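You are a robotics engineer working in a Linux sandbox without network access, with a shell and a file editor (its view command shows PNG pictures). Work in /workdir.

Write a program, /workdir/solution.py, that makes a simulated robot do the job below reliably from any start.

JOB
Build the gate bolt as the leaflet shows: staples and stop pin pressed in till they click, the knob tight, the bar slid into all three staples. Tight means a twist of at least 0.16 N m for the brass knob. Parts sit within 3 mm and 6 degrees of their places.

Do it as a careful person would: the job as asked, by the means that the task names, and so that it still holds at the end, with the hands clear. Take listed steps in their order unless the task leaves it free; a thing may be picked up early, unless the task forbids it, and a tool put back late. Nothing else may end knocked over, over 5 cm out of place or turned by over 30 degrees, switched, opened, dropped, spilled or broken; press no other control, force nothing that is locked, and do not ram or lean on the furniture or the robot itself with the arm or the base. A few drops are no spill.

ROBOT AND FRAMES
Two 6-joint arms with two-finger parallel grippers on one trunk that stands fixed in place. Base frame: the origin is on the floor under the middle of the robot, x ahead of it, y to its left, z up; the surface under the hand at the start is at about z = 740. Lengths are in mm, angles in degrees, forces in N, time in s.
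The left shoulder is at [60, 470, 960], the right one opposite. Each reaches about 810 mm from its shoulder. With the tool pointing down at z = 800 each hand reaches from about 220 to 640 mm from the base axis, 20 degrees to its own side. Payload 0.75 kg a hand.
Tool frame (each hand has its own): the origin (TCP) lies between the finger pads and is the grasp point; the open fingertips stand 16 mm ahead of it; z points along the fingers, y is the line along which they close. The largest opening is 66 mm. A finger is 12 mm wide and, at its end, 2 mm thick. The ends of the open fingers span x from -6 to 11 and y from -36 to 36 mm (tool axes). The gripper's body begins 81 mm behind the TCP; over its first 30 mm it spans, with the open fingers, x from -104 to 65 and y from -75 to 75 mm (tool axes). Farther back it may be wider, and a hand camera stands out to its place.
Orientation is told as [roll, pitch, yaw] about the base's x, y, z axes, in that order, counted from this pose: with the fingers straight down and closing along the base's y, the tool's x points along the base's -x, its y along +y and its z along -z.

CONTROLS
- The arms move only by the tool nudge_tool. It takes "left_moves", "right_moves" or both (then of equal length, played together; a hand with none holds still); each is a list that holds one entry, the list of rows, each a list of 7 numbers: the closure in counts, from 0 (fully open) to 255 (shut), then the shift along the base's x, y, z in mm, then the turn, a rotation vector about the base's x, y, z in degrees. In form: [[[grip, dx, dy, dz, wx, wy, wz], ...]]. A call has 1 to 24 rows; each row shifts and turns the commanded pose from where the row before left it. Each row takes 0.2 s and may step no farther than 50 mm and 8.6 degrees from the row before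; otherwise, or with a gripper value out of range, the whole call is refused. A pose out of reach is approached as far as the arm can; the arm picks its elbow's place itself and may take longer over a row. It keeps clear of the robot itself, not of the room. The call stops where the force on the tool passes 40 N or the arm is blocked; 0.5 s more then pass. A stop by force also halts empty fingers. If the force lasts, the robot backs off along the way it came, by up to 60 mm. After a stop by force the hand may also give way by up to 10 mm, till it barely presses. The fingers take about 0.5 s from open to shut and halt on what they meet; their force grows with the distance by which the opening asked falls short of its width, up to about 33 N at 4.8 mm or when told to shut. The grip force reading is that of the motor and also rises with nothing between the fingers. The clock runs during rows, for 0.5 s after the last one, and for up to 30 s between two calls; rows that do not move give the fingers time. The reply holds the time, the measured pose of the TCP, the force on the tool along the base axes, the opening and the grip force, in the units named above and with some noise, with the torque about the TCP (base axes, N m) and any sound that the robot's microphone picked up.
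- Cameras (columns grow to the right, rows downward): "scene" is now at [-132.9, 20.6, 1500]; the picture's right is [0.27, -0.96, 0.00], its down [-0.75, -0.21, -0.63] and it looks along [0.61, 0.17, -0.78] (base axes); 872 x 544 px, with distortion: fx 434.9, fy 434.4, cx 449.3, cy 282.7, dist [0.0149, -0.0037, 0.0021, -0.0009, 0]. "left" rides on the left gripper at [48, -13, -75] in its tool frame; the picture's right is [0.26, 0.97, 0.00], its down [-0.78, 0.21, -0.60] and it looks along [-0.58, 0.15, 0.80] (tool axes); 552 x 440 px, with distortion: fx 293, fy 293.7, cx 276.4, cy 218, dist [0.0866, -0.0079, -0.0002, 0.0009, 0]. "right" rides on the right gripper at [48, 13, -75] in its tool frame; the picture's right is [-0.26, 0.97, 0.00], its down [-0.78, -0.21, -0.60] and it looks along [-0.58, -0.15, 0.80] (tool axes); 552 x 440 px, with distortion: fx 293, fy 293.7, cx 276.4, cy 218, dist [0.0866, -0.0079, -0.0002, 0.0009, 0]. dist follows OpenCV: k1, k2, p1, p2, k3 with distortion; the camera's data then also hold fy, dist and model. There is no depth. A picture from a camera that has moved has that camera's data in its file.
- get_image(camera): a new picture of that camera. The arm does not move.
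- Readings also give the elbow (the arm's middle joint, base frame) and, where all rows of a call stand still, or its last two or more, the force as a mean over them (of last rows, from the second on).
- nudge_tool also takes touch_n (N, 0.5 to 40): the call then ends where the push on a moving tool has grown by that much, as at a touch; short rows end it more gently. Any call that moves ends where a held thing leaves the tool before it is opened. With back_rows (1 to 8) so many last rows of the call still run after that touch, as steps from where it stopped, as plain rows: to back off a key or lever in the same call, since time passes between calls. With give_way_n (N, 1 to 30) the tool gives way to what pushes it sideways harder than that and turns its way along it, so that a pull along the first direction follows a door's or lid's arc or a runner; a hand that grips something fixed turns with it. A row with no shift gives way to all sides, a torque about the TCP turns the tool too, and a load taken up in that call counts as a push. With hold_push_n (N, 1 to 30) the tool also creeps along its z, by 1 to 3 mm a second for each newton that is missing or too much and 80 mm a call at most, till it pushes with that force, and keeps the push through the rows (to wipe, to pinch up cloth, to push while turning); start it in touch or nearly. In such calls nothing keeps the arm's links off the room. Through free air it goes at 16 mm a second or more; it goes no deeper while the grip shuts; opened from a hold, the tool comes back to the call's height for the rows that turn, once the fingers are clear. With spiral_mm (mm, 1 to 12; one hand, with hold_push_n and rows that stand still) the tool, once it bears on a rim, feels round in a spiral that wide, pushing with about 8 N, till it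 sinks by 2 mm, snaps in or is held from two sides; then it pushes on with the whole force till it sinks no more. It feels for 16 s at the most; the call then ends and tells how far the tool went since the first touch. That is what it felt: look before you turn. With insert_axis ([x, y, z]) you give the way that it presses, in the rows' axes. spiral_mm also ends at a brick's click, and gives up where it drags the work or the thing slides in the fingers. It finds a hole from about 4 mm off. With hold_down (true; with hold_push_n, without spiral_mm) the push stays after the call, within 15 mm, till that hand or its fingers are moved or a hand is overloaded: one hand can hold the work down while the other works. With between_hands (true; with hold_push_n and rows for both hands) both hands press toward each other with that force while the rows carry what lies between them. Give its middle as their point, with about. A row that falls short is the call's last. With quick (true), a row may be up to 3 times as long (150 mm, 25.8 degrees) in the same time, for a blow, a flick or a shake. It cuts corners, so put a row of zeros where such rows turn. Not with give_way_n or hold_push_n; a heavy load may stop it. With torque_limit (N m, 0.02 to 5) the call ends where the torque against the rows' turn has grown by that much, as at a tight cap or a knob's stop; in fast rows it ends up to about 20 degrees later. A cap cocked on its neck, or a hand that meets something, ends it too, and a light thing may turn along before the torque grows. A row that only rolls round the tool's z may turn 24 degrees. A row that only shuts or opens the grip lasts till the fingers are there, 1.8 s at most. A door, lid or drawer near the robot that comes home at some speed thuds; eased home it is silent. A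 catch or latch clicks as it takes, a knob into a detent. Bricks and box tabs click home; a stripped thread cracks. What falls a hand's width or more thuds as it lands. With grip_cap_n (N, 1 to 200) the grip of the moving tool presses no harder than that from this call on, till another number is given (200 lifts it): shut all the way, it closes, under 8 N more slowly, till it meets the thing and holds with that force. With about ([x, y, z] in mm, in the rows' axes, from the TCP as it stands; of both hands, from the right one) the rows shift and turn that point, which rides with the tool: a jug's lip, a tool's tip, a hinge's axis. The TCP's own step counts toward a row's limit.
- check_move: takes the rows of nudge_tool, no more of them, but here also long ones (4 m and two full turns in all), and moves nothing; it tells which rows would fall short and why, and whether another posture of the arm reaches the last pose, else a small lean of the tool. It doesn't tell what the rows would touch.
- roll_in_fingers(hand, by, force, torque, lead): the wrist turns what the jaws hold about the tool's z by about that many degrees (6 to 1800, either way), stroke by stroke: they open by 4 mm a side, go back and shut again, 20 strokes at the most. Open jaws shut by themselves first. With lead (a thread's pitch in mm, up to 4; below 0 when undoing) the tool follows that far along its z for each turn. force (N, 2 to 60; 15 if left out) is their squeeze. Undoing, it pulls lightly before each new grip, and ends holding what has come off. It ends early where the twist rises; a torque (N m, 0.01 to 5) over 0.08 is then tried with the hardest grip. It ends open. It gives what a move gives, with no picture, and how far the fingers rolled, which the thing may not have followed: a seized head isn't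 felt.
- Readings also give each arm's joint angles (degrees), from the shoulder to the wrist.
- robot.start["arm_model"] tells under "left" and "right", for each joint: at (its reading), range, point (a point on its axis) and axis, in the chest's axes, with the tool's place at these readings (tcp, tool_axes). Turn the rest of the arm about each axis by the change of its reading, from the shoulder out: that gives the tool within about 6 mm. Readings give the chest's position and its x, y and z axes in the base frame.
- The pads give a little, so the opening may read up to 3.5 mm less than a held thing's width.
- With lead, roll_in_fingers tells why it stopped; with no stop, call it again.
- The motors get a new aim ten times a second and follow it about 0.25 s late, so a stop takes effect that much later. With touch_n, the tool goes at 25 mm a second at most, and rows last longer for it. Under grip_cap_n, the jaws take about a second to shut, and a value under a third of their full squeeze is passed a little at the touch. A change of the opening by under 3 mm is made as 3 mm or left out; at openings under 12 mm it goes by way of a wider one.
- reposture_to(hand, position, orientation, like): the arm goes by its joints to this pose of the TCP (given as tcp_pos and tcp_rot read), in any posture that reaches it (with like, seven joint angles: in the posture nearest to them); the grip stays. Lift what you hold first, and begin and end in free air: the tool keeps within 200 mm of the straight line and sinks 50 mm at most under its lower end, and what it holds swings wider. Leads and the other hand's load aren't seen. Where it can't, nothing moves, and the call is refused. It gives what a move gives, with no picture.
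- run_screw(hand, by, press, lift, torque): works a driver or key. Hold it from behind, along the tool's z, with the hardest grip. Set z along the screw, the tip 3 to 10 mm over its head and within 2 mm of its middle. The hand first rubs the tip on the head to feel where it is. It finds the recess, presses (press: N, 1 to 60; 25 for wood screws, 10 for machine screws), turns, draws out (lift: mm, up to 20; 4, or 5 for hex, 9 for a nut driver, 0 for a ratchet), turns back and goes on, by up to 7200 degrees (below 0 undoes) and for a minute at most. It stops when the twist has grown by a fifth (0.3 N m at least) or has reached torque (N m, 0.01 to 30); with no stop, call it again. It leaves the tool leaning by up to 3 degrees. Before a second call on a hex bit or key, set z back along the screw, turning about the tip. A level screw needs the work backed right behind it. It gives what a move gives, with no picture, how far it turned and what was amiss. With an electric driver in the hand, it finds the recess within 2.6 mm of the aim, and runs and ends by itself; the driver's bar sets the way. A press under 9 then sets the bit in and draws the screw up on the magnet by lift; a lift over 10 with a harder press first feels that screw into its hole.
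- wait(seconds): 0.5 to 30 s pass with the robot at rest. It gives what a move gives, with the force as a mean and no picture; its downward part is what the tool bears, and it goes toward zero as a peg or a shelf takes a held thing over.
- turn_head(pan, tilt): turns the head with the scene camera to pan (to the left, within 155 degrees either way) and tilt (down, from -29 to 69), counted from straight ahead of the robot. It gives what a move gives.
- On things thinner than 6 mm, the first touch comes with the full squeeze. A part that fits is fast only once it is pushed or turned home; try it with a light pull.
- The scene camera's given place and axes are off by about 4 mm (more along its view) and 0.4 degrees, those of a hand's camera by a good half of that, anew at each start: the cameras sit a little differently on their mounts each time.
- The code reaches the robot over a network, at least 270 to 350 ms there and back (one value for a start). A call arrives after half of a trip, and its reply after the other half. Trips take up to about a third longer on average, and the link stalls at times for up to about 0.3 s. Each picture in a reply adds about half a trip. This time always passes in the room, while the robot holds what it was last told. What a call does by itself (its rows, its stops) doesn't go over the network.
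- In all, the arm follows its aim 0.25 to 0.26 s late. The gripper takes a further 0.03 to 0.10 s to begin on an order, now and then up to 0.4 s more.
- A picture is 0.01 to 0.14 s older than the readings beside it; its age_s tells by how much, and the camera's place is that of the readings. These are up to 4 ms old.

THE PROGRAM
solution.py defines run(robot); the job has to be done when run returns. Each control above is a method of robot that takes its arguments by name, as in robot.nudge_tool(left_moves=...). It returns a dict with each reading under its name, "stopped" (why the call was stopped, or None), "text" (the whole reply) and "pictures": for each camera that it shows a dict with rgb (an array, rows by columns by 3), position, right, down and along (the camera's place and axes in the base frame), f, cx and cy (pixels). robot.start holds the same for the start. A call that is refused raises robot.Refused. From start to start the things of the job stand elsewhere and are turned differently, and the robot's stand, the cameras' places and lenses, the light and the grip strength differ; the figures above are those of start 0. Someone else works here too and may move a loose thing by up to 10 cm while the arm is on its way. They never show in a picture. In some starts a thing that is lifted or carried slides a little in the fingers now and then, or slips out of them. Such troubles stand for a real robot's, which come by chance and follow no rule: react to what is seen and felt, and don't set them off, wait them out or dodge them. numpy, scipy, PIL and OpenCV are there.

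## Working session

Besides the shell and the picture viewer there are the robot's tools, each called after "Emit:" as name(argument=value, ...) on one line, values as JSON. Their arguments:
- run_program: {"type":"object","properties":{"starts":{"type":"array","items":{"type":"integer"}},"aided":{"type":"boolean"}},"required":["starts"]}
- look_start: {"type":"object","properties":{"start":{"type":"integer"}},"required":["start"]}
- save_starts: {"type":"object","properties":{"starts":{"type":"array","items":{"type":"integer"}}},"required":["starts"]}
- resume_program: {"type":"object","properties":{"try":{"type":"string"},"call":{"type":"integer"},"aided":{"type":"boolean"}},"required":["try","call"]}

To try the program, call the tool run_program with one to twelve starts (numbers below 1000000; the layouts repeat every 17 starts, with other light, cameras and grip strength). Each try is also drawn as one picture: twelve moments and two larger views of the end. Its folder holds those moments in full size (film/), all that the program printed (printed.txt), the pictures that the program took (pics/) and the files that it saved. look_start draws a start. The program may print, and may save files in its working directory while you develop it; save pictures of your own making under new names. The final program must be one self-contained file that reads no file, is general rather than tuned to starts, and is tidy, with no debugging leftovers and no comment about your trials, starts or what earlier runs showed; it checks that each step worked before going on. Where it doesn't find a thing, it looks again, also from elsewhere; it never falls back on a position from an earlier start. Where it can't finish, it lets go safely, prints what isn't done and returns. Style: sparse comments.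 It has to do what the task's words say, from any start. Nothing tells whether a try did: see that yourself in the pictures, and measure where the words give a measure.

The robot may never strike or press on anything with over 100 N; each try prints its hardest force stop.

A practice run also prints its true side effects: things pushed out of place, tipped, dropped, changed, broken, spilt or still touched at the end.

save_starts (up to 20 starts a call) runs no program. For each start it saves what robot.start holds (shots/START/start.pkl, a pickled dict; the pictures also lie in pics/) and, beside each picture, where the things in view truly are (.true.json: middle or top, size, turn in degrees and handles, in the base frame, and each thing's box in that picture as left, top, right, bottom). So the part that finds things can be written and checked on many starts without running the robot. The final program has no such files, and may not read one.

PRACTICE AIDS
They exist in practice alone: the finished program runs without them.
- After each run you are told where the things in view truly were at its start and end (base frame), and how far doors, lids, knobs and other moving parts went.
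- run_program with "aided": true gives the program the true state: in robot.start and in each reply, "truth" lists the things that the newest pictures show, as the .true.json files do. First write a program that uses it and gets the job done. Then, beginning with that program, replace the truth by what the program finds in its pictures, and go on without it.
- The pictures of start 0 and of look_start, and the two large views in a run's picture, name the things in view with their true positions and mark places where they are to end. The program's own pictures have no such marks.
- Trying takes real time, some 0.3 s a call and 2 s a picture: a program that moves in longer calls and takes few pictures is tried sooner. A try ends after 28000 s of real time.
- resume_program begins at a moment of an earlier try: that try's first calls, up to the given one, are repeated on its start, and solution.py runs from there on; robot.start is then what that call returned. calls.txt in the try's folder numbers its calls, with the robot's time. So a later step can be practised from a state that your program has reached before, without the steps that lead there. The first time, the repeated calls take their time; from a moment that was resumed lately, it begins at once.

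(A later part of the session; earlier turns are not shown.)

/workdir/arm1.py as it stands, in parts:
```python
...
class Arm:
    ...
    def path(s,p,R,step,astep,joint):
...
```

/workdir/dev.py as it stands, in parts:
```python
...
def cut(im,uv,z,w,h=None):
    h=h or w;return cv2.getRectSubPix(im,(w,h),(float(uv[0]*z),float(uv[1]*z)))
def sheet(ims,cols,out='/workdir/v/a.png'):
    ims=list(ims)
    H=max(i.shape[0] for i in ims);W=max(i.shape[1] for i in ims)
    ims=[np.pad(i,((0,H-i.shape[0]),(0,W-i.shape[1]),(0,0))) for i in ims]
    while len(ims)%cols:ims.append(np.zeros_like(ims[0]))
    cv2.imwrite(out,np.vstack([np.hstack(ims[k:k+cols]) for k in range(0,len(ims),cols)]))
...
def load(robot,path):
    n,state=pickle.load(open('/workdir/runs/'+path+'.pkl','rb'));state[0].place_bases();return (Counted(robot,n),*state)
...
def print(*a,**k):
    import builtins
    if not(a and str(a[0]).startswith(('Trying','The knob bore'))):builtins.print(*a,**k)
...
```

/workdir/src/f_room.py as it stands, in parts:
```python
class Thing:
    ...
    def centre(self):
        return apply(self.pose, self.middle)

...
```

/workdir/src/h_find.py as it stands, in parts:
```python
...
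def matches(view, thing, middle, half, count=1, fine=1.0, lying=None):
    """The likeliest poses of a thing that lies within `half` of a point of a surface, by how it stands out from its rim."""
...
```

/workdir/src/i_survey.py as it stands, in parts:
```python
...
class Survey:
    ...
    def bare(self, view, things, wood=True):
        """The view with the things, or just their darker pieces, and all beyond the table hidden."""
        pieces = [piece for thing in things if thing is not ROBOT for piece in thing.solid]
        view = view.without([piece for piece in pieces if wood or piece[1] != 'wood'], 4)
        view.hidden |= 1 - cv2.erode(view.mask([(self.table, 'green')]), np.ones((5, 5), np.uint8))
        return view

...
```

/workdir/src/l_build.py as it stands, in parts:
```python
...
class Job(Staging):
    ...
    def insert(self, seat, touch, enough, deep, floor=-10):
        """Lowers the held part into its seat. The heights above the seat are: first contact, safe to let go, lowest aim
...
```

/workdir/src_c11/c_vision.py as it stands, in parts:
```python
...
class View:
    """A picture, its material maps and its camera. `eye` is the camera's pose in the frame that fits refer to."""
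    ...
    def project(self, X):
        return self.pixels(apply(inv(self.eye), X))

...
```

```bash
cd /workdir && cat src/i_survey.py
```

```text
PARKED = {hand: shift(250, -480 * SIDE[hand], 1050) @ DOWN for hand in SIDE}
MIDDLE, HALF = np.array([470, 50, TABLE]), (220, 680)


class Survey:
    """Keeps track of where everything is."""

    def __init__(self, robot):
        self.robot, self.cal, self.random, self.sounds = robot, Calibration(), np.random.default_rng(0), []
        self.arms = self.left, self.right = [Arm(robot, hand, self.cal, self.sounds) for hand in SIDE]
        self.builder = self.left
        self.things, self.lost, self.board, self.table, self.surveyed = [ROBOT], [], None, None, False
        self.fruitless = collections.deque(maxlen=60)

    def named(self, name):
        return [thing for thing in self.things if thing.name == name]

    def blocks(self):
        return self.named('board') + self.named('rack')

    def besides(self, thing):
        return [other for other in self.things if other is not thing]

    def free_space(self, X, things):
        """How far points on the table stay from the things and from its edge."""
        return min(clearance(X, things, table=False), 7 + inland(self.table, flat(X.T)).min() / 3)

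    def park(self, arm):
        if gap(arm.tool, PARKED[arm.hand])[0] > 60:
            arm.travel(PARKED[arm.hand], self.things)

    def use(self, arm):
        self.park(self.right if arm is self.left else self.left)
        return arm

    def nearer_arm(self, point):
        if norm((point - shoulder(self.builder.hand))[:2]) < 640:
            return self.builder
        return self.left if point[1] > 0 else self.right

    def overview(self):
        for arm in self.arms:
            self.park(arm)
        view = View(self.robot.get_image(camera='scene')['pictures']['scene'])
        view.camera, view.state, view.eye = 'scene', view.told, self.cal.eye('scene', view.told)[0]
        return view.without([(apply(arm.tool, np.r_[BODY, finger_points(66)]), 'metal') for arm in self.arms], 6)

    def headroom(self, M):
        X = spread(M, np.r_[BODY, finger_points(66)])
        return min(clearance(X, self.things) - 30, X[:, 2].min() - TABLE - 55)

    def look_from(self, arm, M):
        if M is None:
            raise Trouble('there is no place to look from')
        self.use(arm).open_to(66)
        arm.travel(M, self.things)
        return arm.look()

    def view_of(self, arm, point, distances=(190, 230, 290, 360), unlike=(), along=-EZ, spots=None):
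        """A picture of a point and of the spots around it, as nearly along a direction as the arm allows
        and from another side than the views in `unlike` and those that were of no use."""
        spots = point[None] if spots is None else spots
        former = [view.eye[:3, 3] for view in unlike] + [eye for target, eye in self.fruitless if norm(target - point) < 30]
        blocks = [(inv(thing.pose), thing.shape[0][0]) for thing in self.blocks() if thing.distance(point[None]) > 0]

        def bound(M):
            ease = arm.ease(M)
            if ease <= 0:
                return ease
            sight = point - apply(M, MOUNT[arm.hand][:3, 3])
            novelty = min([30] + [angle(sight, point - eye) for eye in former]) / 30
            return (min(ease, 12) * novelty * (distances[0] / norm(sight)) ** 1.5 * (1 - angle(sight, along) / 100)
                    * (0.1 + arm.sees(M, spots)) ** 4 / (1 + norm(arm.solve(M) - arm.q) / 600))

        def exact(M):
            eye = apply(M, MOUNT[arm.hand][:3, 3])
            behind = sum(shaded(apply(A, eye), apply(A, spots + 4 * EZ), [block]).mean() for A, block in blocks)
            return min(self.headroom(M), bound(M) / (1 + 4 * behind))

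        poses = [aimed(arm.hand, point, d, yaw, lean, tilt)
                 for yaw in range(0, 360, 30) for lean in (0, 20, -20) for tilt in range(-45, 46, 15) for d in distances]
        return self.look_from(arm, best_of(poses, bound, exact))

    def telling_view(self, arm, things):
        """The view of one of the things that tells most about the arm's errors, and how much that is."""
        options = []
        for _ in range(900):
            thing = things[self.random.integers(len(things))]
            x, distance, *angles = self.random.uniform((-60, 170, -180, -30, -55), (60, 340, 180, 30, 55))
            point = apply(thing.pose, thing.middle + x * EX)
            M = aimed(arm.hand, point, distance, *angles)
            if arm.ease(M) > 8 and angle(point - apply(M, MOUNT[arm.hand][:3, 3]), -EZ) < 55:
                options.append((self.cal.surprise(arm.hand, arm.solve(M), thing.mark) * (1 - distance / 1000), thing, M))
        return best_of(options, lambda option: option[0], lambda option: 100 * self.headroom(option[2]))

    def sight_mark(self, view, thing):
        """Fits a thing in a view whose camera is still in doubt, and learns from it."""
        guess = thing.pose if thing.mark is None else self.cal.mark(thing.mark)
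        if thing.mark is None:
            likely = [M for _, M in matches(view, thing, [*guess[:2, 3], TABLE], (70, 70))]
            starts = [M @ turn(z=yaw) for M in likely + [guess] for yaw in (0, 180)]
            doubt = np.diag([10, 10, 6, 2, 2, 3]) ** 2
        else:
            starts, doubt = [guess], self.cal.expect(view, thing.mark)
        fits = []
        while len(fits) < 20 and (not fits or len(fits) % len(starts) or best_fit(fits).score < 0.82):
            M = starts[len(fits) % len(starts)]
            start = nudged(M, self.random.multivariate_normal(np.zeros(6), doubt) * (len(fits) >= len(starts)))
            fits.append(fit([view], thing.shape, M, [30, 30, 30, 8, 8, 8], WIDE if len(fits) or doubt[0, 0] > 9 else NEAR, start))
        found = best_fit(fits)
        if found.score < 0.7 or found.count < 90:
            return False
        if thing.mark is None:
            thing.mark = self.cal.new_mark(thing.laid_at(found.pose[:, 3], heading(found.pose[:, 0])).pose)
        else:
            miss = np.r_[found.pose[:3, 3] - guess[:3, 3], rotvec(found.pose[:3, :3] @ guess[:3, :3].T)]
            if miss @ solve(doubt + inv(found.weight + 1e-6 * np.eye(6)), miss) > 70:
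                return False
        self.cal.add(view, thing.mark, found)
        thing.pose = self.cal.mark(thing.mark)
        return True

    def calibrate(self, arm, things, count):
        for thing in things:
            views = []
            while thing.mark is None:
                if len(views) == 3:
                    raise Trouble(f'the {thing.name} is not where it was')
                views.append(self.view_of(arm, thing.centre, (290, 340, 400), views))
                self.sight_mark(views[-1], thing)
        misses = 0
        while count:
            choice = self.telling_view(arm, things)
            if choice is None or misses == 3:
                raise Trouble(f'the {arm.hand} camera does not see the {things[0].name} as expected')
            seen = self.sight_mark(self.look_from(arm, choice[2]), choice[1])
            count, misses = count - seen, 0 if seen else misses + 1
        for thing in things:
            thing.pose = self.cal.mark(thing.mark)

    def bare(self, view, things, wood=True):
        """The view with the things, or just their darker pieces, and all beyond the table hidden."""
        pieces = [piece for thing in things if thing is not ROBOT for piece in thing.solid]
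        view = view.without([piece for piece in pieces if wood or piece[1] != 'wood'], 4)
        view.hidden |= 1 - cv2.erode(view.mask([(self.table, 'green')]), np.ones((5, 5), np.uint8))
        return view

    def lay_out(self, view):
        """Takes the places of the larger things from the scene camera's view."""
        self.table, leaflet = table_and_leaflet(view)
        self.things = [ROBOT, leaflet] + [thing for thing in self.things if thing.mark is not None]
        for name in ('board', 'rack', 'rest', 'back plate', 'bar', 'keeper plate', 'knob'):
            if not self.named(name):
                known = [thing for thing in self.things if thing.name != 'rest']
                self.things.append(KINDS[name].at(spot(self.bare(view, known), KINDS[name], MIDDLE, HALF).pose))
        self.board = self.named('board')[0]

    def survey(self):
        self.robot.turn_head(pan=5, tilt=55)
        self.cal.reset()
        self.things, self.lost = [ROBOT], []
        self.lay_out(self.overview())
        rack = self.named('rack')[0]
        self.calibrate(self.left, [self.board], 6)
        self.calibrate(self.right, [rack, self.board], 7)
        view = self.overview()
        for thing in (self.board, rack):
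            self.sight_mark(view, thing)
        self.lay_out(view.seen_from(self.cal.eye('scene', view.told)[0]))
        self.lost = [KINDS[name].at(rack.pose @ KINDS[name].lying) for name in ('staple', 'staple', 'staple', 'pin')]
        self.surveyed = True

    def examine(self, guess, others):
        """What lies at the place of a guess, as the two best lit of a few views show it."""
        arm, views = self.nearer_arm(guess.centre), []
        supports = [thing for thing in others if thing.name in WOOD and thing.distance(apply(guess.pose, guess.skin)) < 15]
        near = [thing for thing in others if thing.distance(guess.centre[None], 200) < 200]
        gloom = lambda view: view.gloom(guess.centre)
        while len(views) < 2 or (len(views) < 4 and guess.name in SMALL and sorted(map(gloom, views))[1] > 0.6):
            views.append(self.view_of(arm, guess.centre, unlike=views, spots=guess.surroundings()))
        views = sorted(views, key=gloom)[:2]
        for thing in supports:
            doubt = FLAT if thing.mark is None else FLAT / 2
            found = fit([view.without(guess.solid) for view in views], thing.shape, thing.pose, doubt)
            if found.score > 0.5:
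                thing.pose = found.pose
        if guess.name == 'knob':
            supports += [thing for thing in near if thing.name == 'bar' and thing.distance(guess.centre[None]) < 30]
        else:
            steel = [piece for thing in near for piece in thing.solid
                     if thing.name not in WOOD or (guess.name in SMALL and piece[1] == 'metal')]
            views = [view.without(steel) for view in views]
        best, top = None, 0
        for name in SMALL if guess.name in SMALL else (guess.name,):
            kind = KINDS[name]
            found = search(views, guess if name == guess.name else kind.laid_at(guess.centre), supports, near)
            seen, merit = kind.at(found.pose), found.score * found.count ** 0.5
            if found.score > SURE[name] and found.count > (100 if name == 'staple' else 60) and merit > top:
                if name not in SMALL or np.mean([view.contrast(seen.solid) for view in views]) > 0.4:
                    best, top = seen, merit
        if best is None:
            self.fruitless += [(guess.centre, view.eye[:3, 3]) for view in views]
        elif best.name == 'bar':
            best.pose = self.find_bore(arm, best, views)
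        return best

    def find_bore(self, arm, bar, views):
        """The bar's pose, told from those that look alike by its bore. A bore that is not seen is underneath."""
        def evidence(option):
            M, slid = option
            if M[2, 2] < -0.4:
                return -abs(slid)
            slant = lambda view: angle(view.eye[:3, 3] - bar.centre, M[:3, 2])
            if min(map(slant, views)) > 62 and len(views) < 5:
                views.append(self.view_of(arm, bar.centre, along=-M[:3, 2] - 0.6 * EZ))
            view = min(views, key=slant)
            score = fit([view], BORE, M, [2, 2, 1, 0.5, 0.5, 0.5], FINE).score
            return (score - 0.4 - 0.06 * abs(slid) ** 0.5) * max(np.cos(slant(view) * RAD), 0.1)

        return max(((bar.pose @ turn(x=roll) @ turn(z=yaw) @ shift(slid), slid)
                    for roll in (0, 180) for yaw in (0, 180) for slid in (0, 6, -6, 12, -12, 17, -17)), key=evidence)[0]

    def lookouts(self, point):
        """Views in which to look for something lost at a point, each with its area and whether to leave out the wood."""
        wide = lambda p: (self.view_of(self.nearer_arm(p), p, (300, 350, 420)), p, (170, 170))
        views = [wide(np.r_[point[:2], TABLE])]
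        yield *views[0], True
        views.append((self.overview(), MIDDLE, HALF))
        yield *views[1], True
        for view in views:
            yield *view, False
        for p in sorted(level_grid(MIDDLE - 20 * EX, (150, 600), 150).reshape(-1, 3), key=lambda p: norm(p - point)):
            yield *wide(p), True

    def seek(self, *hunches):
        """Looks for the lost parts until all are found."""
        tried, lookouts = [], self.lookouts(self.lost[-1].centre) if self.lost else ()
        for view, middle, half, wood in lookouts:
            clues = [(score, KINDS[name].at(M)) for name in sorted({part.name for part in self.lost})
                     for score, M in matches(self.bare(view, self.things, wood), KINDS[name], middle, half, 5) if score > 0.33]
            for guess in [guess for _, guess in sorted(clues, key=lambda clue: -clue[0])] + list(hunches):
                if any(norm(guess.centre - point) < reach for point, reach in tried):
                    continue
                seen = self.examine(guess, self.things)
                tried.append((seen.centre, seen.radius + 10) if seen else (guess.centre, 14))
                part = next((part for part in self.lost if seen and part.name == seen.name), None)
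                if part and all(norm(seen.centre - other.centre) > 12 for other in self.named(part.name)):
                    part.pose = seen.pose
                    self.lost.remove(part)
                    self.things.append(part)
                if not self.lost:
                    return
        if self.lost:
            raise Trouble(f'the {self.lost[0].name} is nowhere to be seen')

    def locate(self, part):
        seen = self.examine(part, self.besides(part))
        if seen and seen.name == part.name:
            part.pose = seen.pose
        else:
            self.things.remove(part)
            self.lost.append(part)
            self.seek()

    def confirm(self, view, part):
        found = fit([view], part.showing(part.pose), part.pose, FLAT)
        if found.score < 0.6 * SURE[part.name]:
            raise Trouble(f'the {part.name} has moved')
        if found.score > SURE[part.name] - 0.08:
            part.pose = found.pose

    def see_board(self, *views):
        found = fit(views, self.board.shape, self.board.pose, [2, 2, 0.6, 0.15, 0.15, 0.6])
        if found.score < 0.4:
            self.board.mark = None
            raise Trouble('the board has moved')
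        self.board.pose = found.pose

    def find_board(self, arm, views=0):
        self.board.mark = None
        self.calibrate(arm, [self.board], views)

    def review(self):
        """Checks with the scene camera that the wooden things are still where they were."""
        view = self.overview()
        for thing in [thing for thing in self.things if thing.name in WOOD]:
            clear = self.bare(view, [other for other in self.besides(thing) if other.name != 'rest'])
            stayed = fit([clear], thing.shape, thing.pose, ROUGH, FINE)
            found = spot(clear, thing, (*thing.centre[:2], TABLE), (130, 130))
            M = min((found.pose, found.pose @ turn(z=180)), key=lambda M: gap(M, thing.pose)[1])
            if found.score > stayed.score - 0.03 and max(gap(M, thing.pose) / np.array([10, 4])) > 1:
                thing.pose, thing.mark = M, None
        if self.board.mark is None:
            self.find_board(self.nearer_arm(self.board.centre), 2)
```

```bash
cd /workdir && ls runs/061_start158/pics | wc -l; ls runs/061_start158/pics | grep scene | tail -5; sed -n 686,775p runs/061_start158/calls.txt | grep image | tr '\n' ';'; cat src/h_find.py
```

```text
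804
847_scene.png
924_scene.json
924_scene.png
933_scene.json
933_scene.png
691 1573.8 s get_image;693 1578.7 s get_image;695 1581.7 s get_image;697 1585.6 s get_image;699 1592.1 s get_image;703 1602.2 s get_image;707 1612.7 s get_image;709 1616.2 s get_image;711 1619.3 s get_image;714 1628.8 s get_image;717 1636.9 s get_image;720 1645.2 s get_image;723 1654.0 s get_image;725 1659.5 s get_image;727 1662.9 s get_image;730 1672.4 s get_image;733 1682.0 s get_image;736 1689.9 s get_image;739 1696.3 s get_image;742 1702.9 s get_image;745 1710.0 s get_image;749 1722.0 s get_image;753 1734.7 s get_image;756 1741.8 s get_image;758 1745.1 s get_image;760 1748.3 s get_image;762 1752.3 s get_image;764 1755.5 s get_image;766 1758.7 s get_image;768 1762.6 s get_image;770 1765.5 s get_image;772 1768.8 s get_image;

# What each kind is told by: material, step and range of the turns tried, size of a map cell, width of the rim compared with it.
LOOKS = {'board': ('wood', 6, 180, 4, 14), 'rack': ('wood', 6, 180, 4, 14), 'rest': ('wood', 6, 180, 3, 9),
         'back plate': ('steel', 8, 180, 3, 10), 'bar': ('steel', 4, 180, 3, 10), 'keeper plate': ('steel', 10, 180, 3, 10),
         'knob': ('brass', 20, 360, 2, 7), 'staple': ('metal', 15, 360, 2, 6), 'pin': ('metal', 20, 360, 2, 6)}
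WOOD, LEANING, SMALL = ('board', 'rack', 'rest'), ('back plate', 'keeper plate', 'bar'), ('staple', 'pin')
FLAT, ROUGH = np.array([(5, 5, 0.5, 0.3, 0.3, 6), (8, 8, 1.5, 0.3, 0.3, 8)])
SURE = {'back plate': 0.58, 'keeper plate': 0.58, 'bar': 0.6, 'knob': 0.5, 'staple': 0.45, 'pin': 0.48}


def level_grid(middle, half, cell):
    x, y = np.meshgrid(*[middle[k] + cell * np.arange(-(half[k] // cell), half[k] // cell + 1) for k in (0, 1)], indexing='ij')
    return np.stack([x, y, np.full_like(x, middle[2], float)], -1)


def matches(view, thing, middle, half, count=1, fine=1.0, lying=None):
    """The likeliest poses of a thing that lies within `half` of a point of a surface, by how it stands out from its rim."""
    material, step, span, cell, rim = LOOKS[thing.name]
    cell, lying = cell * fine, thing.lying if lying is None else lying
    size = int((thing.radius + rim + 12) / cell)
    level = middle[2] + apply(lying, thing.middle)[2]
    grid = level_grid((*middle[:2], level), np.add(half, size * cell), cell)
    uv = view.project(grid)
    seen = ~covered(view.hidden, uv.reshape(-1, 2)).reshape(grid.shape[:2])
    if not seen.any():
        return []
    image = sample(view.maps[material], uv)
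    around = [cv2.blur(a.astype(np.float32), (15, 15)) for a in (image * seen, seen)]
    image = np.where(seen, image, (around[0] + 0.02 * np.median(image[seen])) / (around[1] + 0.02)).astype(np.float32)
    eye, scores, yaws = view.eye[:3, 3], [], np.arange(0, span, step)
    for yaw in yaws:
        whole, inside = np.zeros((2, 2 * size + 1, 2 * size + 1), np.uint8)
        for X, kind in placed(thing.shape, pose(middle, (0, 0, yaw)) @ lying):
            X = eye + (X - eye) * ((level - eye[2]) / (X[:, 2:] - eye[2]))
            hull = cv2.convexHull(((X - middle)[:, 1::-1] / cell + size).astype(np.float32))[:, 0]
            paint(whole, hull)
            if kind != 'hole':
                paint(inside, hull, int(material != 'wood' or kind == 'wood'))
        ring = cv2.dilate(whole, cv2.getStructuringElement(cv2.MORPH_ELLIPSE, (2 * int(rim / cell) + 1,) * 2)) - whole
        scores.append(cv2.matchTemplate(image, (inside / inside.sum() - ring / ring.sum()).astype(np.float32), cv2.TM_CCORR))
    best, yaw, spots = np.max(scores, 0), yaws[np.argmax(scores, 0)], grid[size:-size, size:-size]
    best[~seen[size:-size, size:-size]] = 0
    found = []
    for _ in range(count):
        k = np.unravel_index(np.argmax(best), best.shape)
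        found.append((float(best[k]), pose((*spots[k][:2], middle[2]), (0, 0, yaw[k])) @ lying))
        best[norm(spots - spots[k], axis=2) < 22] = 0
    return found


def outlined(views, thing, reach):
    """The pose, within reach of a thing's and turned in any way, in which its outline lies best on edges."""
    centre, offsets = thing.centre, level_grid((0, 0, 0), (reach, reach), 1.5).reshape(-1, 3)
    moves = [view.project(centre + offsets) - view.project(centre) for view in views]
    poses, scores = [pose(centre) @ turn(z=yaw) @ pose(-centre) @ thing.pose for yaw in range(0, 360, 10)], []
    for M in poses:
        outlines = [view.outline(thing.shape, M) for view in views]
        drops = np.concatenate([view.drops(materials, uv[:, None] + move, 1.5 * normal)
                                for view, move, (_, uv, normal, materials) in zip(views, moves, outlines)])
        scores.append(drops.clip(0, 0.35).sum(0) / (len(drops) + 10))
    k, j = divmod(np.argmax(scores), len(offsets))
    return pose(offsets[j]) @ poses[k]


def table_and_leaflet(view):
    """The outline of the table top, and the leaflet that stands on it."""
    def hull(mask, size, share, inset=0):
        mask = cv2.morphologyEx(mask.astype(np.uint8), cv2.MORPH_OPEN, np.ones((size, size)))
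        blobs = cv2.findContours(mask, cv2.RETR_EXTERNAL, cv2.CHAIN_APPROX_NONE)[0]
        if not blobs:
            raise Trouble('the table and the leaflet are not in sight')
        least = share * max(map(cv2.contourArea, blobs))
        inside = np.zeros(mask.shape, np.uint8)
        paint(inside, cv2.convexHull(np.concatenate([blob for blob in blobs if cv2.contourArea(blob) >= least]))[:, 0])
        return cv2.erode(inside, np.ones((2 * inset + 1,) * 2), borderValue=0) > 0

    grid = level_grid((550, 0, TABLE), (320, 860), 4)
    green, steel, light = (sample(view.maps[name], view.project(grid)) for name in ('green', 'steel', 'light'))
    green = cv2.blur(green, (5, 5)) > 0.5 * np.percentile(green[:, 130:300], 65)
    light -= np.median(light[green])
    top, safe = (hull(green & (light > -1), 15, 0.1, inset) for inset in (0, 5))
    outline = grid[safe][cv2.convexHull(grid[safe][:, :2].astype(np.float32), returnPoints=False)[:, 0]]
    sheet = grid[hull(top & (steel > 0.6) & (light > -0.3) & (grid[..., 0] > 560), 2, 1)]
    foot = min((turn(z=yaw) for yaw in range(-30, 31)), key=lambda M: np.ptp(np.percentile(sheet @ M[:3, 0], (0, 12))))
    X = apply(inv(foot), sheet)
    X = X[X[:, 0] < X[:, 0].min() + 25]
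    y0, y1 = X[:, 1].min() - 10, X[:, 1].max() + 10
    leaflet = Thing('leaflet', [(box(0, 60, y0, y1, 0, 120), 'paper'), (box(20, 140, y0, y1, 120, 275), 'paper')])
    return outline, leaflet.at(foot @ shift(X[:, 0].min(), 0, TABLE))


def inland(outline, z):
    """How far points, given as complex numbers, lie within an outline."""
    corners = flat(outline.T)
    sides = np.roll(corners, -1) - corners
    return ((z[..., None] - corners) * sides.conj() / abs(sides)).imag.min(-1)


def spot(view, thing, middle, half):
    """The best fit of a large thing among its likeliest places."""
    likely = matches(view, thing, np.add(middle, (0, 0, 7 * (thing.name in LEANING))), half, 3 if thing.name == 'rest' else 1)
    doubt = ROUGH * [1, 1, 3 if thing.name in LEANING else 1, 1, 1, 1]
    return best_fit(fit([view], thing.shape, M @ turn(z=yaw), doubt, FINE) for _, M in likely for yaw in (0, 180))


def rests(thing, others):
    """Whether the table and the other things can bear a thing in its pose."""
    X = apply(thing.pose, thing.skin if thing.name in LEANING else thing.corners)
    gaps = np.min([X[:, 2] - TABLE] + [other.gaps(X) for other in others], 0)
    feet = X[gaps < 3.5, :2].astype(np.float32)
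    return gaps.min() > -4 and len(feet) > 0 and cv2.pointPolygonTest(cv2.convexHull(feet), tuple(thing.centre[:2]), True) > -7


def search(views, thing, supports, near, reach=26):
    """The best fit of a thing near where it is taken to be: in any posture, on the table or on one of the supports."""
    level, leaning = [10, 10, 1, 0.5, 0.5, 15], [10, 10, 6, 12, 12, 12]
    yaws = {'back plate': (0,), 'keeper plate': (0, 90), 'bar': (0, 180)}.get(thing.name, (0, 180, 25, -25))
    spots = [(*thing.centre[:2], z) for z in {TABLE} | {apply(support.pose, support.hi[0])[2] for support in supports}]
    starts = [(weight, nudged(M @ pose(thing.middle), np.r_[0, 0, 0, 0, 0, yaw]) @ pose(-thing.middle), level)
              for point in spots for weight, lying in [(1, thing.lying)] + [(0.85, lying) for lying in thing.odd]
              for _, M in matches(views[0], thing, point, (reach, reach), 1, 0.5, lying) for yaw in yaws]
    if thing.name in SMALL:
        starts += [(1, outlined(views, thing.at(pose(point) @ thing.lying), reach), level) for point in spots]
    if supports or thing.name in LEANING:
        starts += [(0.92 * weight, M @ turn(x=roll), leaning) for weight, M, _ in starts + [(1, thing.pose, None)]
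                   for roll in ((0, 25, -25, 45, -45) if thing.name == 'bar' and M[2, 2] > 0.9 else (0,))]
    else:
        starts.append((0.98, thing.pose, level))
    fits = [(weight, fit(views, thing.showing(M), M, doubt)) for weight, M, doubt in starts]

    def merit(pair):
        weight, found = pair
        return weight * found.score * min(found.count, 70) * (1 if rests(thing.at(found.pose), near) else 0.75)

    if supports or thing.name in LEANING:
        M = max(fits, key=merit)[1].pose
        fits += [(0.92, fit(views, thing.showing(M), M @ turn(z=yaw), leaning)) for yaw in yaws[:1 + (thing.name in LEANING)]]
    return max(fits, key=merit)[1]
```

View /workdir/runs/061_start158/film.png

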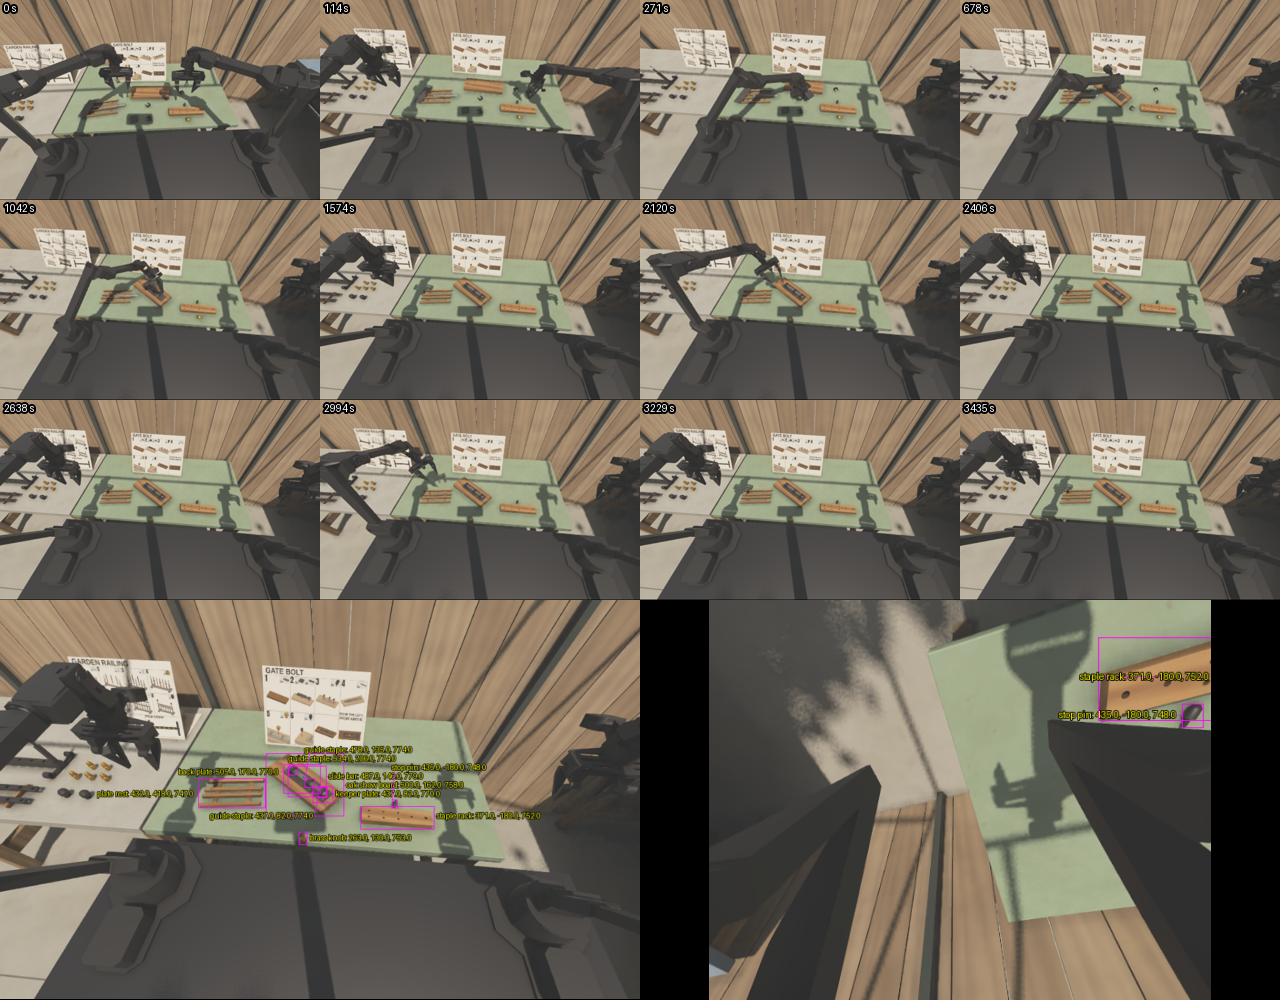

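```bash
cd /workdir && cat src/c_vision.py && ls runs/061_start158/pics | sed -n 1,6p && cat runs/061_start158/pics/933_scene.json
```

```text
# Hues, as the logarithms of red and of blue over green.
GREEN, OAK = np.array([-0.11, -0.14]), np.array([0.3, -0.39])


class View:
    """A picture, its material maps and its camera. `eye` is the camera's pose in the frame that fits refer to."""

    def __init__(self, picture):
        self.rgb = picture['rgb']
        u, _, vt = np.linalg.svd(np.array([picture['right'], picture['down'], picture['along']], float).T)
        self.told = self.eye = pose(picture['position'], u @ vt)
        self.K = np.array([[picture['f'], 0, picture['cx']], [0, picture.get('fy', picture['f']), picture['cy']], [0, 0, 1]])
        self.dist = np.array(picture.get('dist', np.zeros(5)), float)
        self.size = self.rgb.shape[:2]
        self.hidden = np.zeros(self.size, np.uint8)
        image = cv2.GaussianBlur(self.rgb.astype(np.float32), (0, 0), 0.8)
        level = image.mean(2)
        dark, dim = np.percentile(level[::3, ::3], (2, 18))
        grey = image[level <= dim][::5]
        self.image = (image / np.median(grey / (grey.mean(1, keepdims=True) + 1e-3), 0)).astype(np.float32)
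        log = np.log(np.maximum(self.image - 0.55 * dark, 0.2 * dark + 1))
        hue, light = log[..., ::2] - log[..., 1:2], log.mean(2)
        cloth = hue[(hue < (-0.02, -0.03)).all(2) & (light > np.log(dark + 1) + 0.4)][::5]
        unmix = inv(np.array([1.15 * np.median(cloth, 0) if len(cloth) > 1500 else GREEN, OAK]))
        green, wood = np.clip(hue @ unmix, 0, 1.2).transpose(2, 0, 1)
        metal = np.clip(1 - green - wood, 0, 1)
        maps = {'green': green, 'wood': np.minimum(wood, 1), 'steel': metal, 'metal': metal - 0.6 * light,
                'hole': 0.4 * metal - 1.2 * light, 'brass': np.clip(-hue[..., 1] - 0.3, 0, 0.6) * 1.6,
                'light': light, 'gleam': 3 * np.minimum(np.log((level + 0.1) / (dark + 0.1)), 0.3)}
        self.maps = {name: m.astype(np.float32) for name, m in maps.items()}

    def seen_from(self, eye):
        view = copy.copy(self)
        view.eye = eye
        return view

    def pixels(self, X):
        x, y = X[..., 0] / X[..., 2], X[..., 1] / X[..., 2]
        k1, k2, p1, p2, k3 = self.dist
        r = np.minimum(x * x + y * y, 3)
        f = 1 + r * (k1 + r * (k2 + r * k3))
        return np.stack([(x * f + 2 * p1 * x * y + p2 * (r + 2 * x * x)) * self.K[0, 0] + self.K[0, 2],
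                         (y * f + 2 * p2 * x * y + p1 * (r + 2 * y * y)) * self.K[1, 1] + self.K[1, 2]], -1)

    def project(self, X):
        return self.pixels(apply(inv(self.eye), X))

    def rim(self, X, spacing=3.0):
        """Points along the outline of a convex piece: in the camera's frame, as pixels, and their outward normals."""
        X = apply(inv(self.eye), X)
        front = X[:, 2] >= 12
        if not front.any():
            return None
        if not front.all():
            a, b = X[front][:, None], X[~front][None]
            X = np.r_[X[front], (a + (b - a) * ((a[..., 2] - 12) / (a[..., 2] - b[..., 2]))[..., None]).reshape(-1, 3)]
        rays = X[:, :2] / X[:, 2:]
        hull = cv2.convexHull(rays.astype(np.float32), returnPoints=False)[:, 0]
        if len(hull) < 3:
            return None
        after = np.r_[hull[1:], hull[0]]
        length = norm(rays[after] - rays[hull], axis=1) * self.K[0, 0] + 1e-9
        ends = np.r_[0, np.cumsum(length)]
        count = int(np.clip(ends[-1] / spacing, 10, 900))
        along = (np.arange(count) + 0.5) * ends[-1] / count
        i = np.searchsorted(ends, along) - 1
        a, b, t = X[hull[i]], X[after[i]], (along - ends[i]) / length[i]
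        t = t * a[:, 2] / (t * a[:, 2] + (1 - t) * b[:, 2])
        points = a + (b - a) * t[:, None]
        uv = self.pixels(points)
        tangent = self.pixels(points + 0.002 * (b - a)) - uv
        tangent /= norm(tangent, axis=1, keepdims=True) + 1e-12
        return points, uv, tangent[:, ::-1] * [1, -1]

    def mask(self, shape, grow=0):
        mask = np.zeros(self.size, np.uint8)
        for X, _ in shape:
            rim = self.rim(X, 2.0)
            if rim:
                paint(mask, rim[1])
        return cv2.dilate(mask, np.ones((2 * grow + 1,) * 2, np.uint8)) if grow else mask

    def contrast(self, shape):
        """How much more like steel the picture is within a shape's outline than just around it."""
        core, ring = cv2.erode(self.mask(shape), np.ones((3, 3))), self.mask(shape, 6) - self.mask(shape, 2)
        inside, around = (cv2.mean(self.maps['steel'], zone & (1 - self.hidden))[0] for zone in (core, ring))
        return inside - around

    def gloom(self, point):
        """How much darker it is around a point than in the lit part of the picture."""
        around = sample(self.maps['light'], self.project(lathe(*point[:2], [(14, point[2]), (22, point[2])]))[None])
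        return np.percentile(self.maps['light'][::4, ::4], 85) - np.median(around)

    def without(self, shape, grow=2):
        view = copy.copy(self)
        view.hidden = self.hidden | self.mask(shape, grow)
        return view

    def outline(self, shape, M):
        """The points of a shape's outline that can show as edges, as `rim` gives them and with their materials."""
        rims = collections.defaultdict(list)
        for X, material in shape:
            rim = material != 'unseen' and self.rim(apply(M, X), 6.0 if material == 'wood' else 3.0)
            if rim:
                rims[material].append(rim)
        found = [(np.zeros((0, 3)), np.zeros((0, 2)), np.zeros((0, 2)), np.zeros(0, str))]
        for material, pieces in rims.items():
            mask = np.zeros(self.size, np.uint8)
            for rim in pieces:
                paint(mask, rim[1])
            points, uv, normal = map(np.concatenate, zip(*pieces))
            outside = uv + 2 * normal
            bad = covered(mask, outside) | covered(self.hidden, uv) | covered(self.hidden, outside)
            bad |= norm(points[:, :2], axis=1) > 1.25 * points[:, 2]
            solids = [X for X, m in shape if m not in (material, 'hole')]
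            if solids:
                camera = inv(M) @ self.eye
                bad[~bad] = shaded(camera[:3, 3], apply(camera, points[~bad]), solids)
            found.append((points[~bad], uv[~bad], normal[~bad], np.full(len(uv), material)[~bad]))
        return [np.concatenate(column) for column in zip(*found)]

    def drops(self, materials, uv, across):
        """How much each row's material falls off across its pixels. Deep shade has no hue, but it is darker than metal."""
        inner, outer, drop = uv - across[:, None], uv + across[:, None], np.zeros(uv.shape[:2], np.float32)
        fall = lambda name, rows: sample(self.maps[name], inner[rows]) - sample(self.maps[name], outer[rows])
        for material in set(materials):
            rows = materials == material
            drop[rows] = np.maximum(fall(material, rows), np.minimum(fall('gleam', rows), 0.35) if material == 'metal' else -1)
        return drop

    def edges(self, materials, uv, normal, reach):
        """How far along its normal each outline point finds its edge, and how strong that is."""
        step, span = (0.5, 1.5) if reach < 8 else (1, 2)
        along = np.arange(-reach, reach + step, step)
        grid = uv[:, None] + normal[:, None] * along[:, None]
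        drop = self.drops(materials, grid, span * normal)
        best = np.argmax(np.minimum(drop, 0.5 + 0.2 * drop) * np.exp(-0.5 * (along / reach) ** 2), 1)
        rows = np.arange(len(best))
        strength = drop[rows, best]
        if step == 1:
            return along[best], strength
        colour = sample(self.image, grid[rows, best, None] + normal[:, None] * step * np.arange(-6, 7)[:, None])
        change = colour[:, 9:12].mean(1) - colour[:, 1:4].mean(1)
        slope = np.einsum('nkc,nc->nk', colour[:, 2:] - colour[:, :-2], change)
        k = np.argmax(slope[:, 1:-1] * np.exp(-0.5 * (np.arange(-4, 5) / 5) ** 2), 1) + 1
        a, b, c = slope[rows, k - 1], slope[rows, k], slope[rows, k + 1]
        return along[best] + step * (k - 5 + np.clip(0.5 * (a - c) / np.minimum(a - 2 * b + c, -1e-6), -1, 1)), strength


def sample(image, uv):
    uv = uv.astype(np.float32)
    return cv2.remap(image, uv[..., 0], uv[..., 1], cv2.INTER_LINEAR, borderMode=cv2.BORDER_REPLICATE)


def paint(mask, uv, value=1):
    cv2.fillPoly(mask, [np.round(np.clip(uv, -3000, 3000) * 8).astype(np.int32)], value, shift=3)


def covered(mask, uv):
    height, width = mask.shape
    u, v = np.round(uv).astype(int).T
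    return (u < 2) | (u > width - 3) | (v < 2) | (v > height - 3) | (mask[v.clip(0, height - 1), u.clip(0, width - 1)] > 0)


def shaded(eye, X, solids):
    """Which points lie behind or within one of the solids, each taken as a box."""
    lo, hi = np.array([S.min(0) for S in solids]) + 0.2, np.array([S.max(0) for S in solids]) - 0.2
    rate = 1 / (X - eye + 1e-9)[:, None]
    a, b = (lo - eye) * rate, (hi - eye) * rate
    return (np.minimum(a, b).max(2).clip(0) < np.maximum(a, b).min(2).clip(None, 1)).any(1)


def nudged(M, x):
    return pose(M[:3, 3] + x[:3], rot(x[3:]) @ M[:3, :3])


Fit = collections.namedtuple('Fit', 'pose score count weight')
WIDE, NEAR, FINE = (30, 20, 12, 7, 5, 3, 2), (12, 7, 5, 3, 2), (5, 3, 2)


def fit(views, shape, guess, doubt, reaches=NEAR, start=None):
    """Aligns a shape's outline with the edges in the views. The doubt about the guess lists shifts, then turns."""
    M = guess if start is None else start
    prior = np.diag(1 / np.square(doubt)) if np.ndim(doubt) == 1 else inv(doubt)
    for reach in reaches:
        rows = []
        for view in views:
            points, uv, normal, materials = view.outline(shape, M)
            if len(points):
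                pull = np.stack([((view.pixels(points + 0.01 * e) - uv) * normal).sum(1) * 100 for e in np.eye(3)], 1)
                pull = pull @ view.eye[:3, :3].T
                lever = apply(view.eye, points) - M[:3, 3]
                rows.append((np.c_[pull, np.cross(lever, pull) * RAD], *view.edges(materials, uv, normal, reach)))
        if sum(len(row[1]) for row in rows) < 8:
            return Fit(M, 0.0, 0, np.zeros((6, 6)))
        J, offset, strength = [np.concatenate(column) for column in zip(*rows)]
        trust = np.clip((strength - 0.08) / 0.25, 0, 1)
        moved, x = np.r_[M[:3, 3] - guess[:3, 3], rotvec(M[:3, :3] @ guess[:3, :3].T)], np.zeros(6)
        for scale in np.maximum(reach * np.array([1.5, 1, 0.6, 0.4, 0.4]), 0.8):
            w = trust / (1 + ((offset - J @ x) / scale) ** 2) ** 2 / max(scale, 1.5) ** 2
            weight = (J.T * w) @ J
            x = solve(weight + prior, (J.T * w) @ offset - prior @ moved)
        M = nudged(M, x)
    miss = offset - J @ x
    return Fit(M, float(np.mean(trust * (abs(miss) < 1.2))), len(miss), weight)


def best_fit(fits):
    return max(fits, key=lambda found: found.score)
000_left.json
000_left.png
000_right.json
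000_right.png
000_scene.json
000_scene.png
{"position": [-134.4, 6.5, 1494.7], "right": [0.0888, -0.9961, 0.0], "down": [-0.8154, -0.0727, -0.5743], "along": [0.572, 0.051, -0.8186], "f": 346.3, "cx": 449.3, "cy": 282.7, "fy": 345.9, "dist": [0.0149, -0.0037, 0.0021, -0.0009, 0], "model": "radial", "age_s": 0.035}
```

```bash
cd /workdir && cat > /tmp/k1.py <<'E'
import sys;sys.path.insert(0,'/workdir')
from dev import *
import __main__
job=pickle.load(open('/workdir/runs/061_start158/ck_end.pkl','rb'))
def pic(n):
    d=json.load(open(f'/workdir/runs/061_start158/pics/{n}.json'));d['rgb']=cv2.imread(f'/workdir/runs/061_start158/pics/{n}.png')[:,:,::-1].copy();return d
v=View(pic('933_scene'));v.eye=job.cal.eye('scene',v.told)[0]
print(job.table.round())
b=job.bare(v,job.things)
K=KINDS['knob']
print([(round(s,2),K.at(M).centre.round()) for s,M in matches(b,K,MIDDLE,HALF,5)])
print([(round(s,2),K.at(M).centre.round()) for s,M in matches(v,K,(263,130,TABLE),(40,40),2)])
uv=v.project(np.array([263.,130,753]))
im=cv2.resize((255*(v.rgb[:,:,::-1]/255)**.6).astype(np.uint8),None,fx=5,fy=5,interpolation=cv2.INTER_CUBIC)
h=cv2.resize(b.hidden*255,None,fx=5,fy=5,interpolation=cv2.INTER_NEAREST)
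im2=im.copy();im2[h>0]=im2[h>0]//2+np.uint8([0,0,100])
br=cv2.cvtColor(cv2.resize((v.maps['brass']*255).astype(np.uint8),None,fx=5,fy=5),cv2.COLOR_GRAY2BGR)
sheet([cut(i,uv,5,420,300) for i in(im,im2,br)],3)
E
python3 /tmp/k1.py; ls runs/061_start158/pics | grep png | sed -n '/^6[0-9][0-9]_/p' | head -5
```

```text
[[ 850.  672.  740.]
 [ 430.  672.  740.]
 [ 278.  668.  740.]
 [ 258.  648.  740.]
 [ 258. -472.  740.]
 [ 262. -480.  740.]
 [ 278. -496.  740.]
 [ 850. -496.  740.]]
[(0.25, array([260., 134., 753.])), (0.07, array([282., 132., 753.])), (0.03, array([256., 112., 753.])), (0.0, array([ 262., -146.,  753.])), (0.0, array([ 256., -190.,  753.]))]
[(0.34, array([263., 134., 753.])), (0.23, array([241., 132., 753.]))]
601_left.png
613_left.png
656_left.png
658_left.png
660_left.png
```

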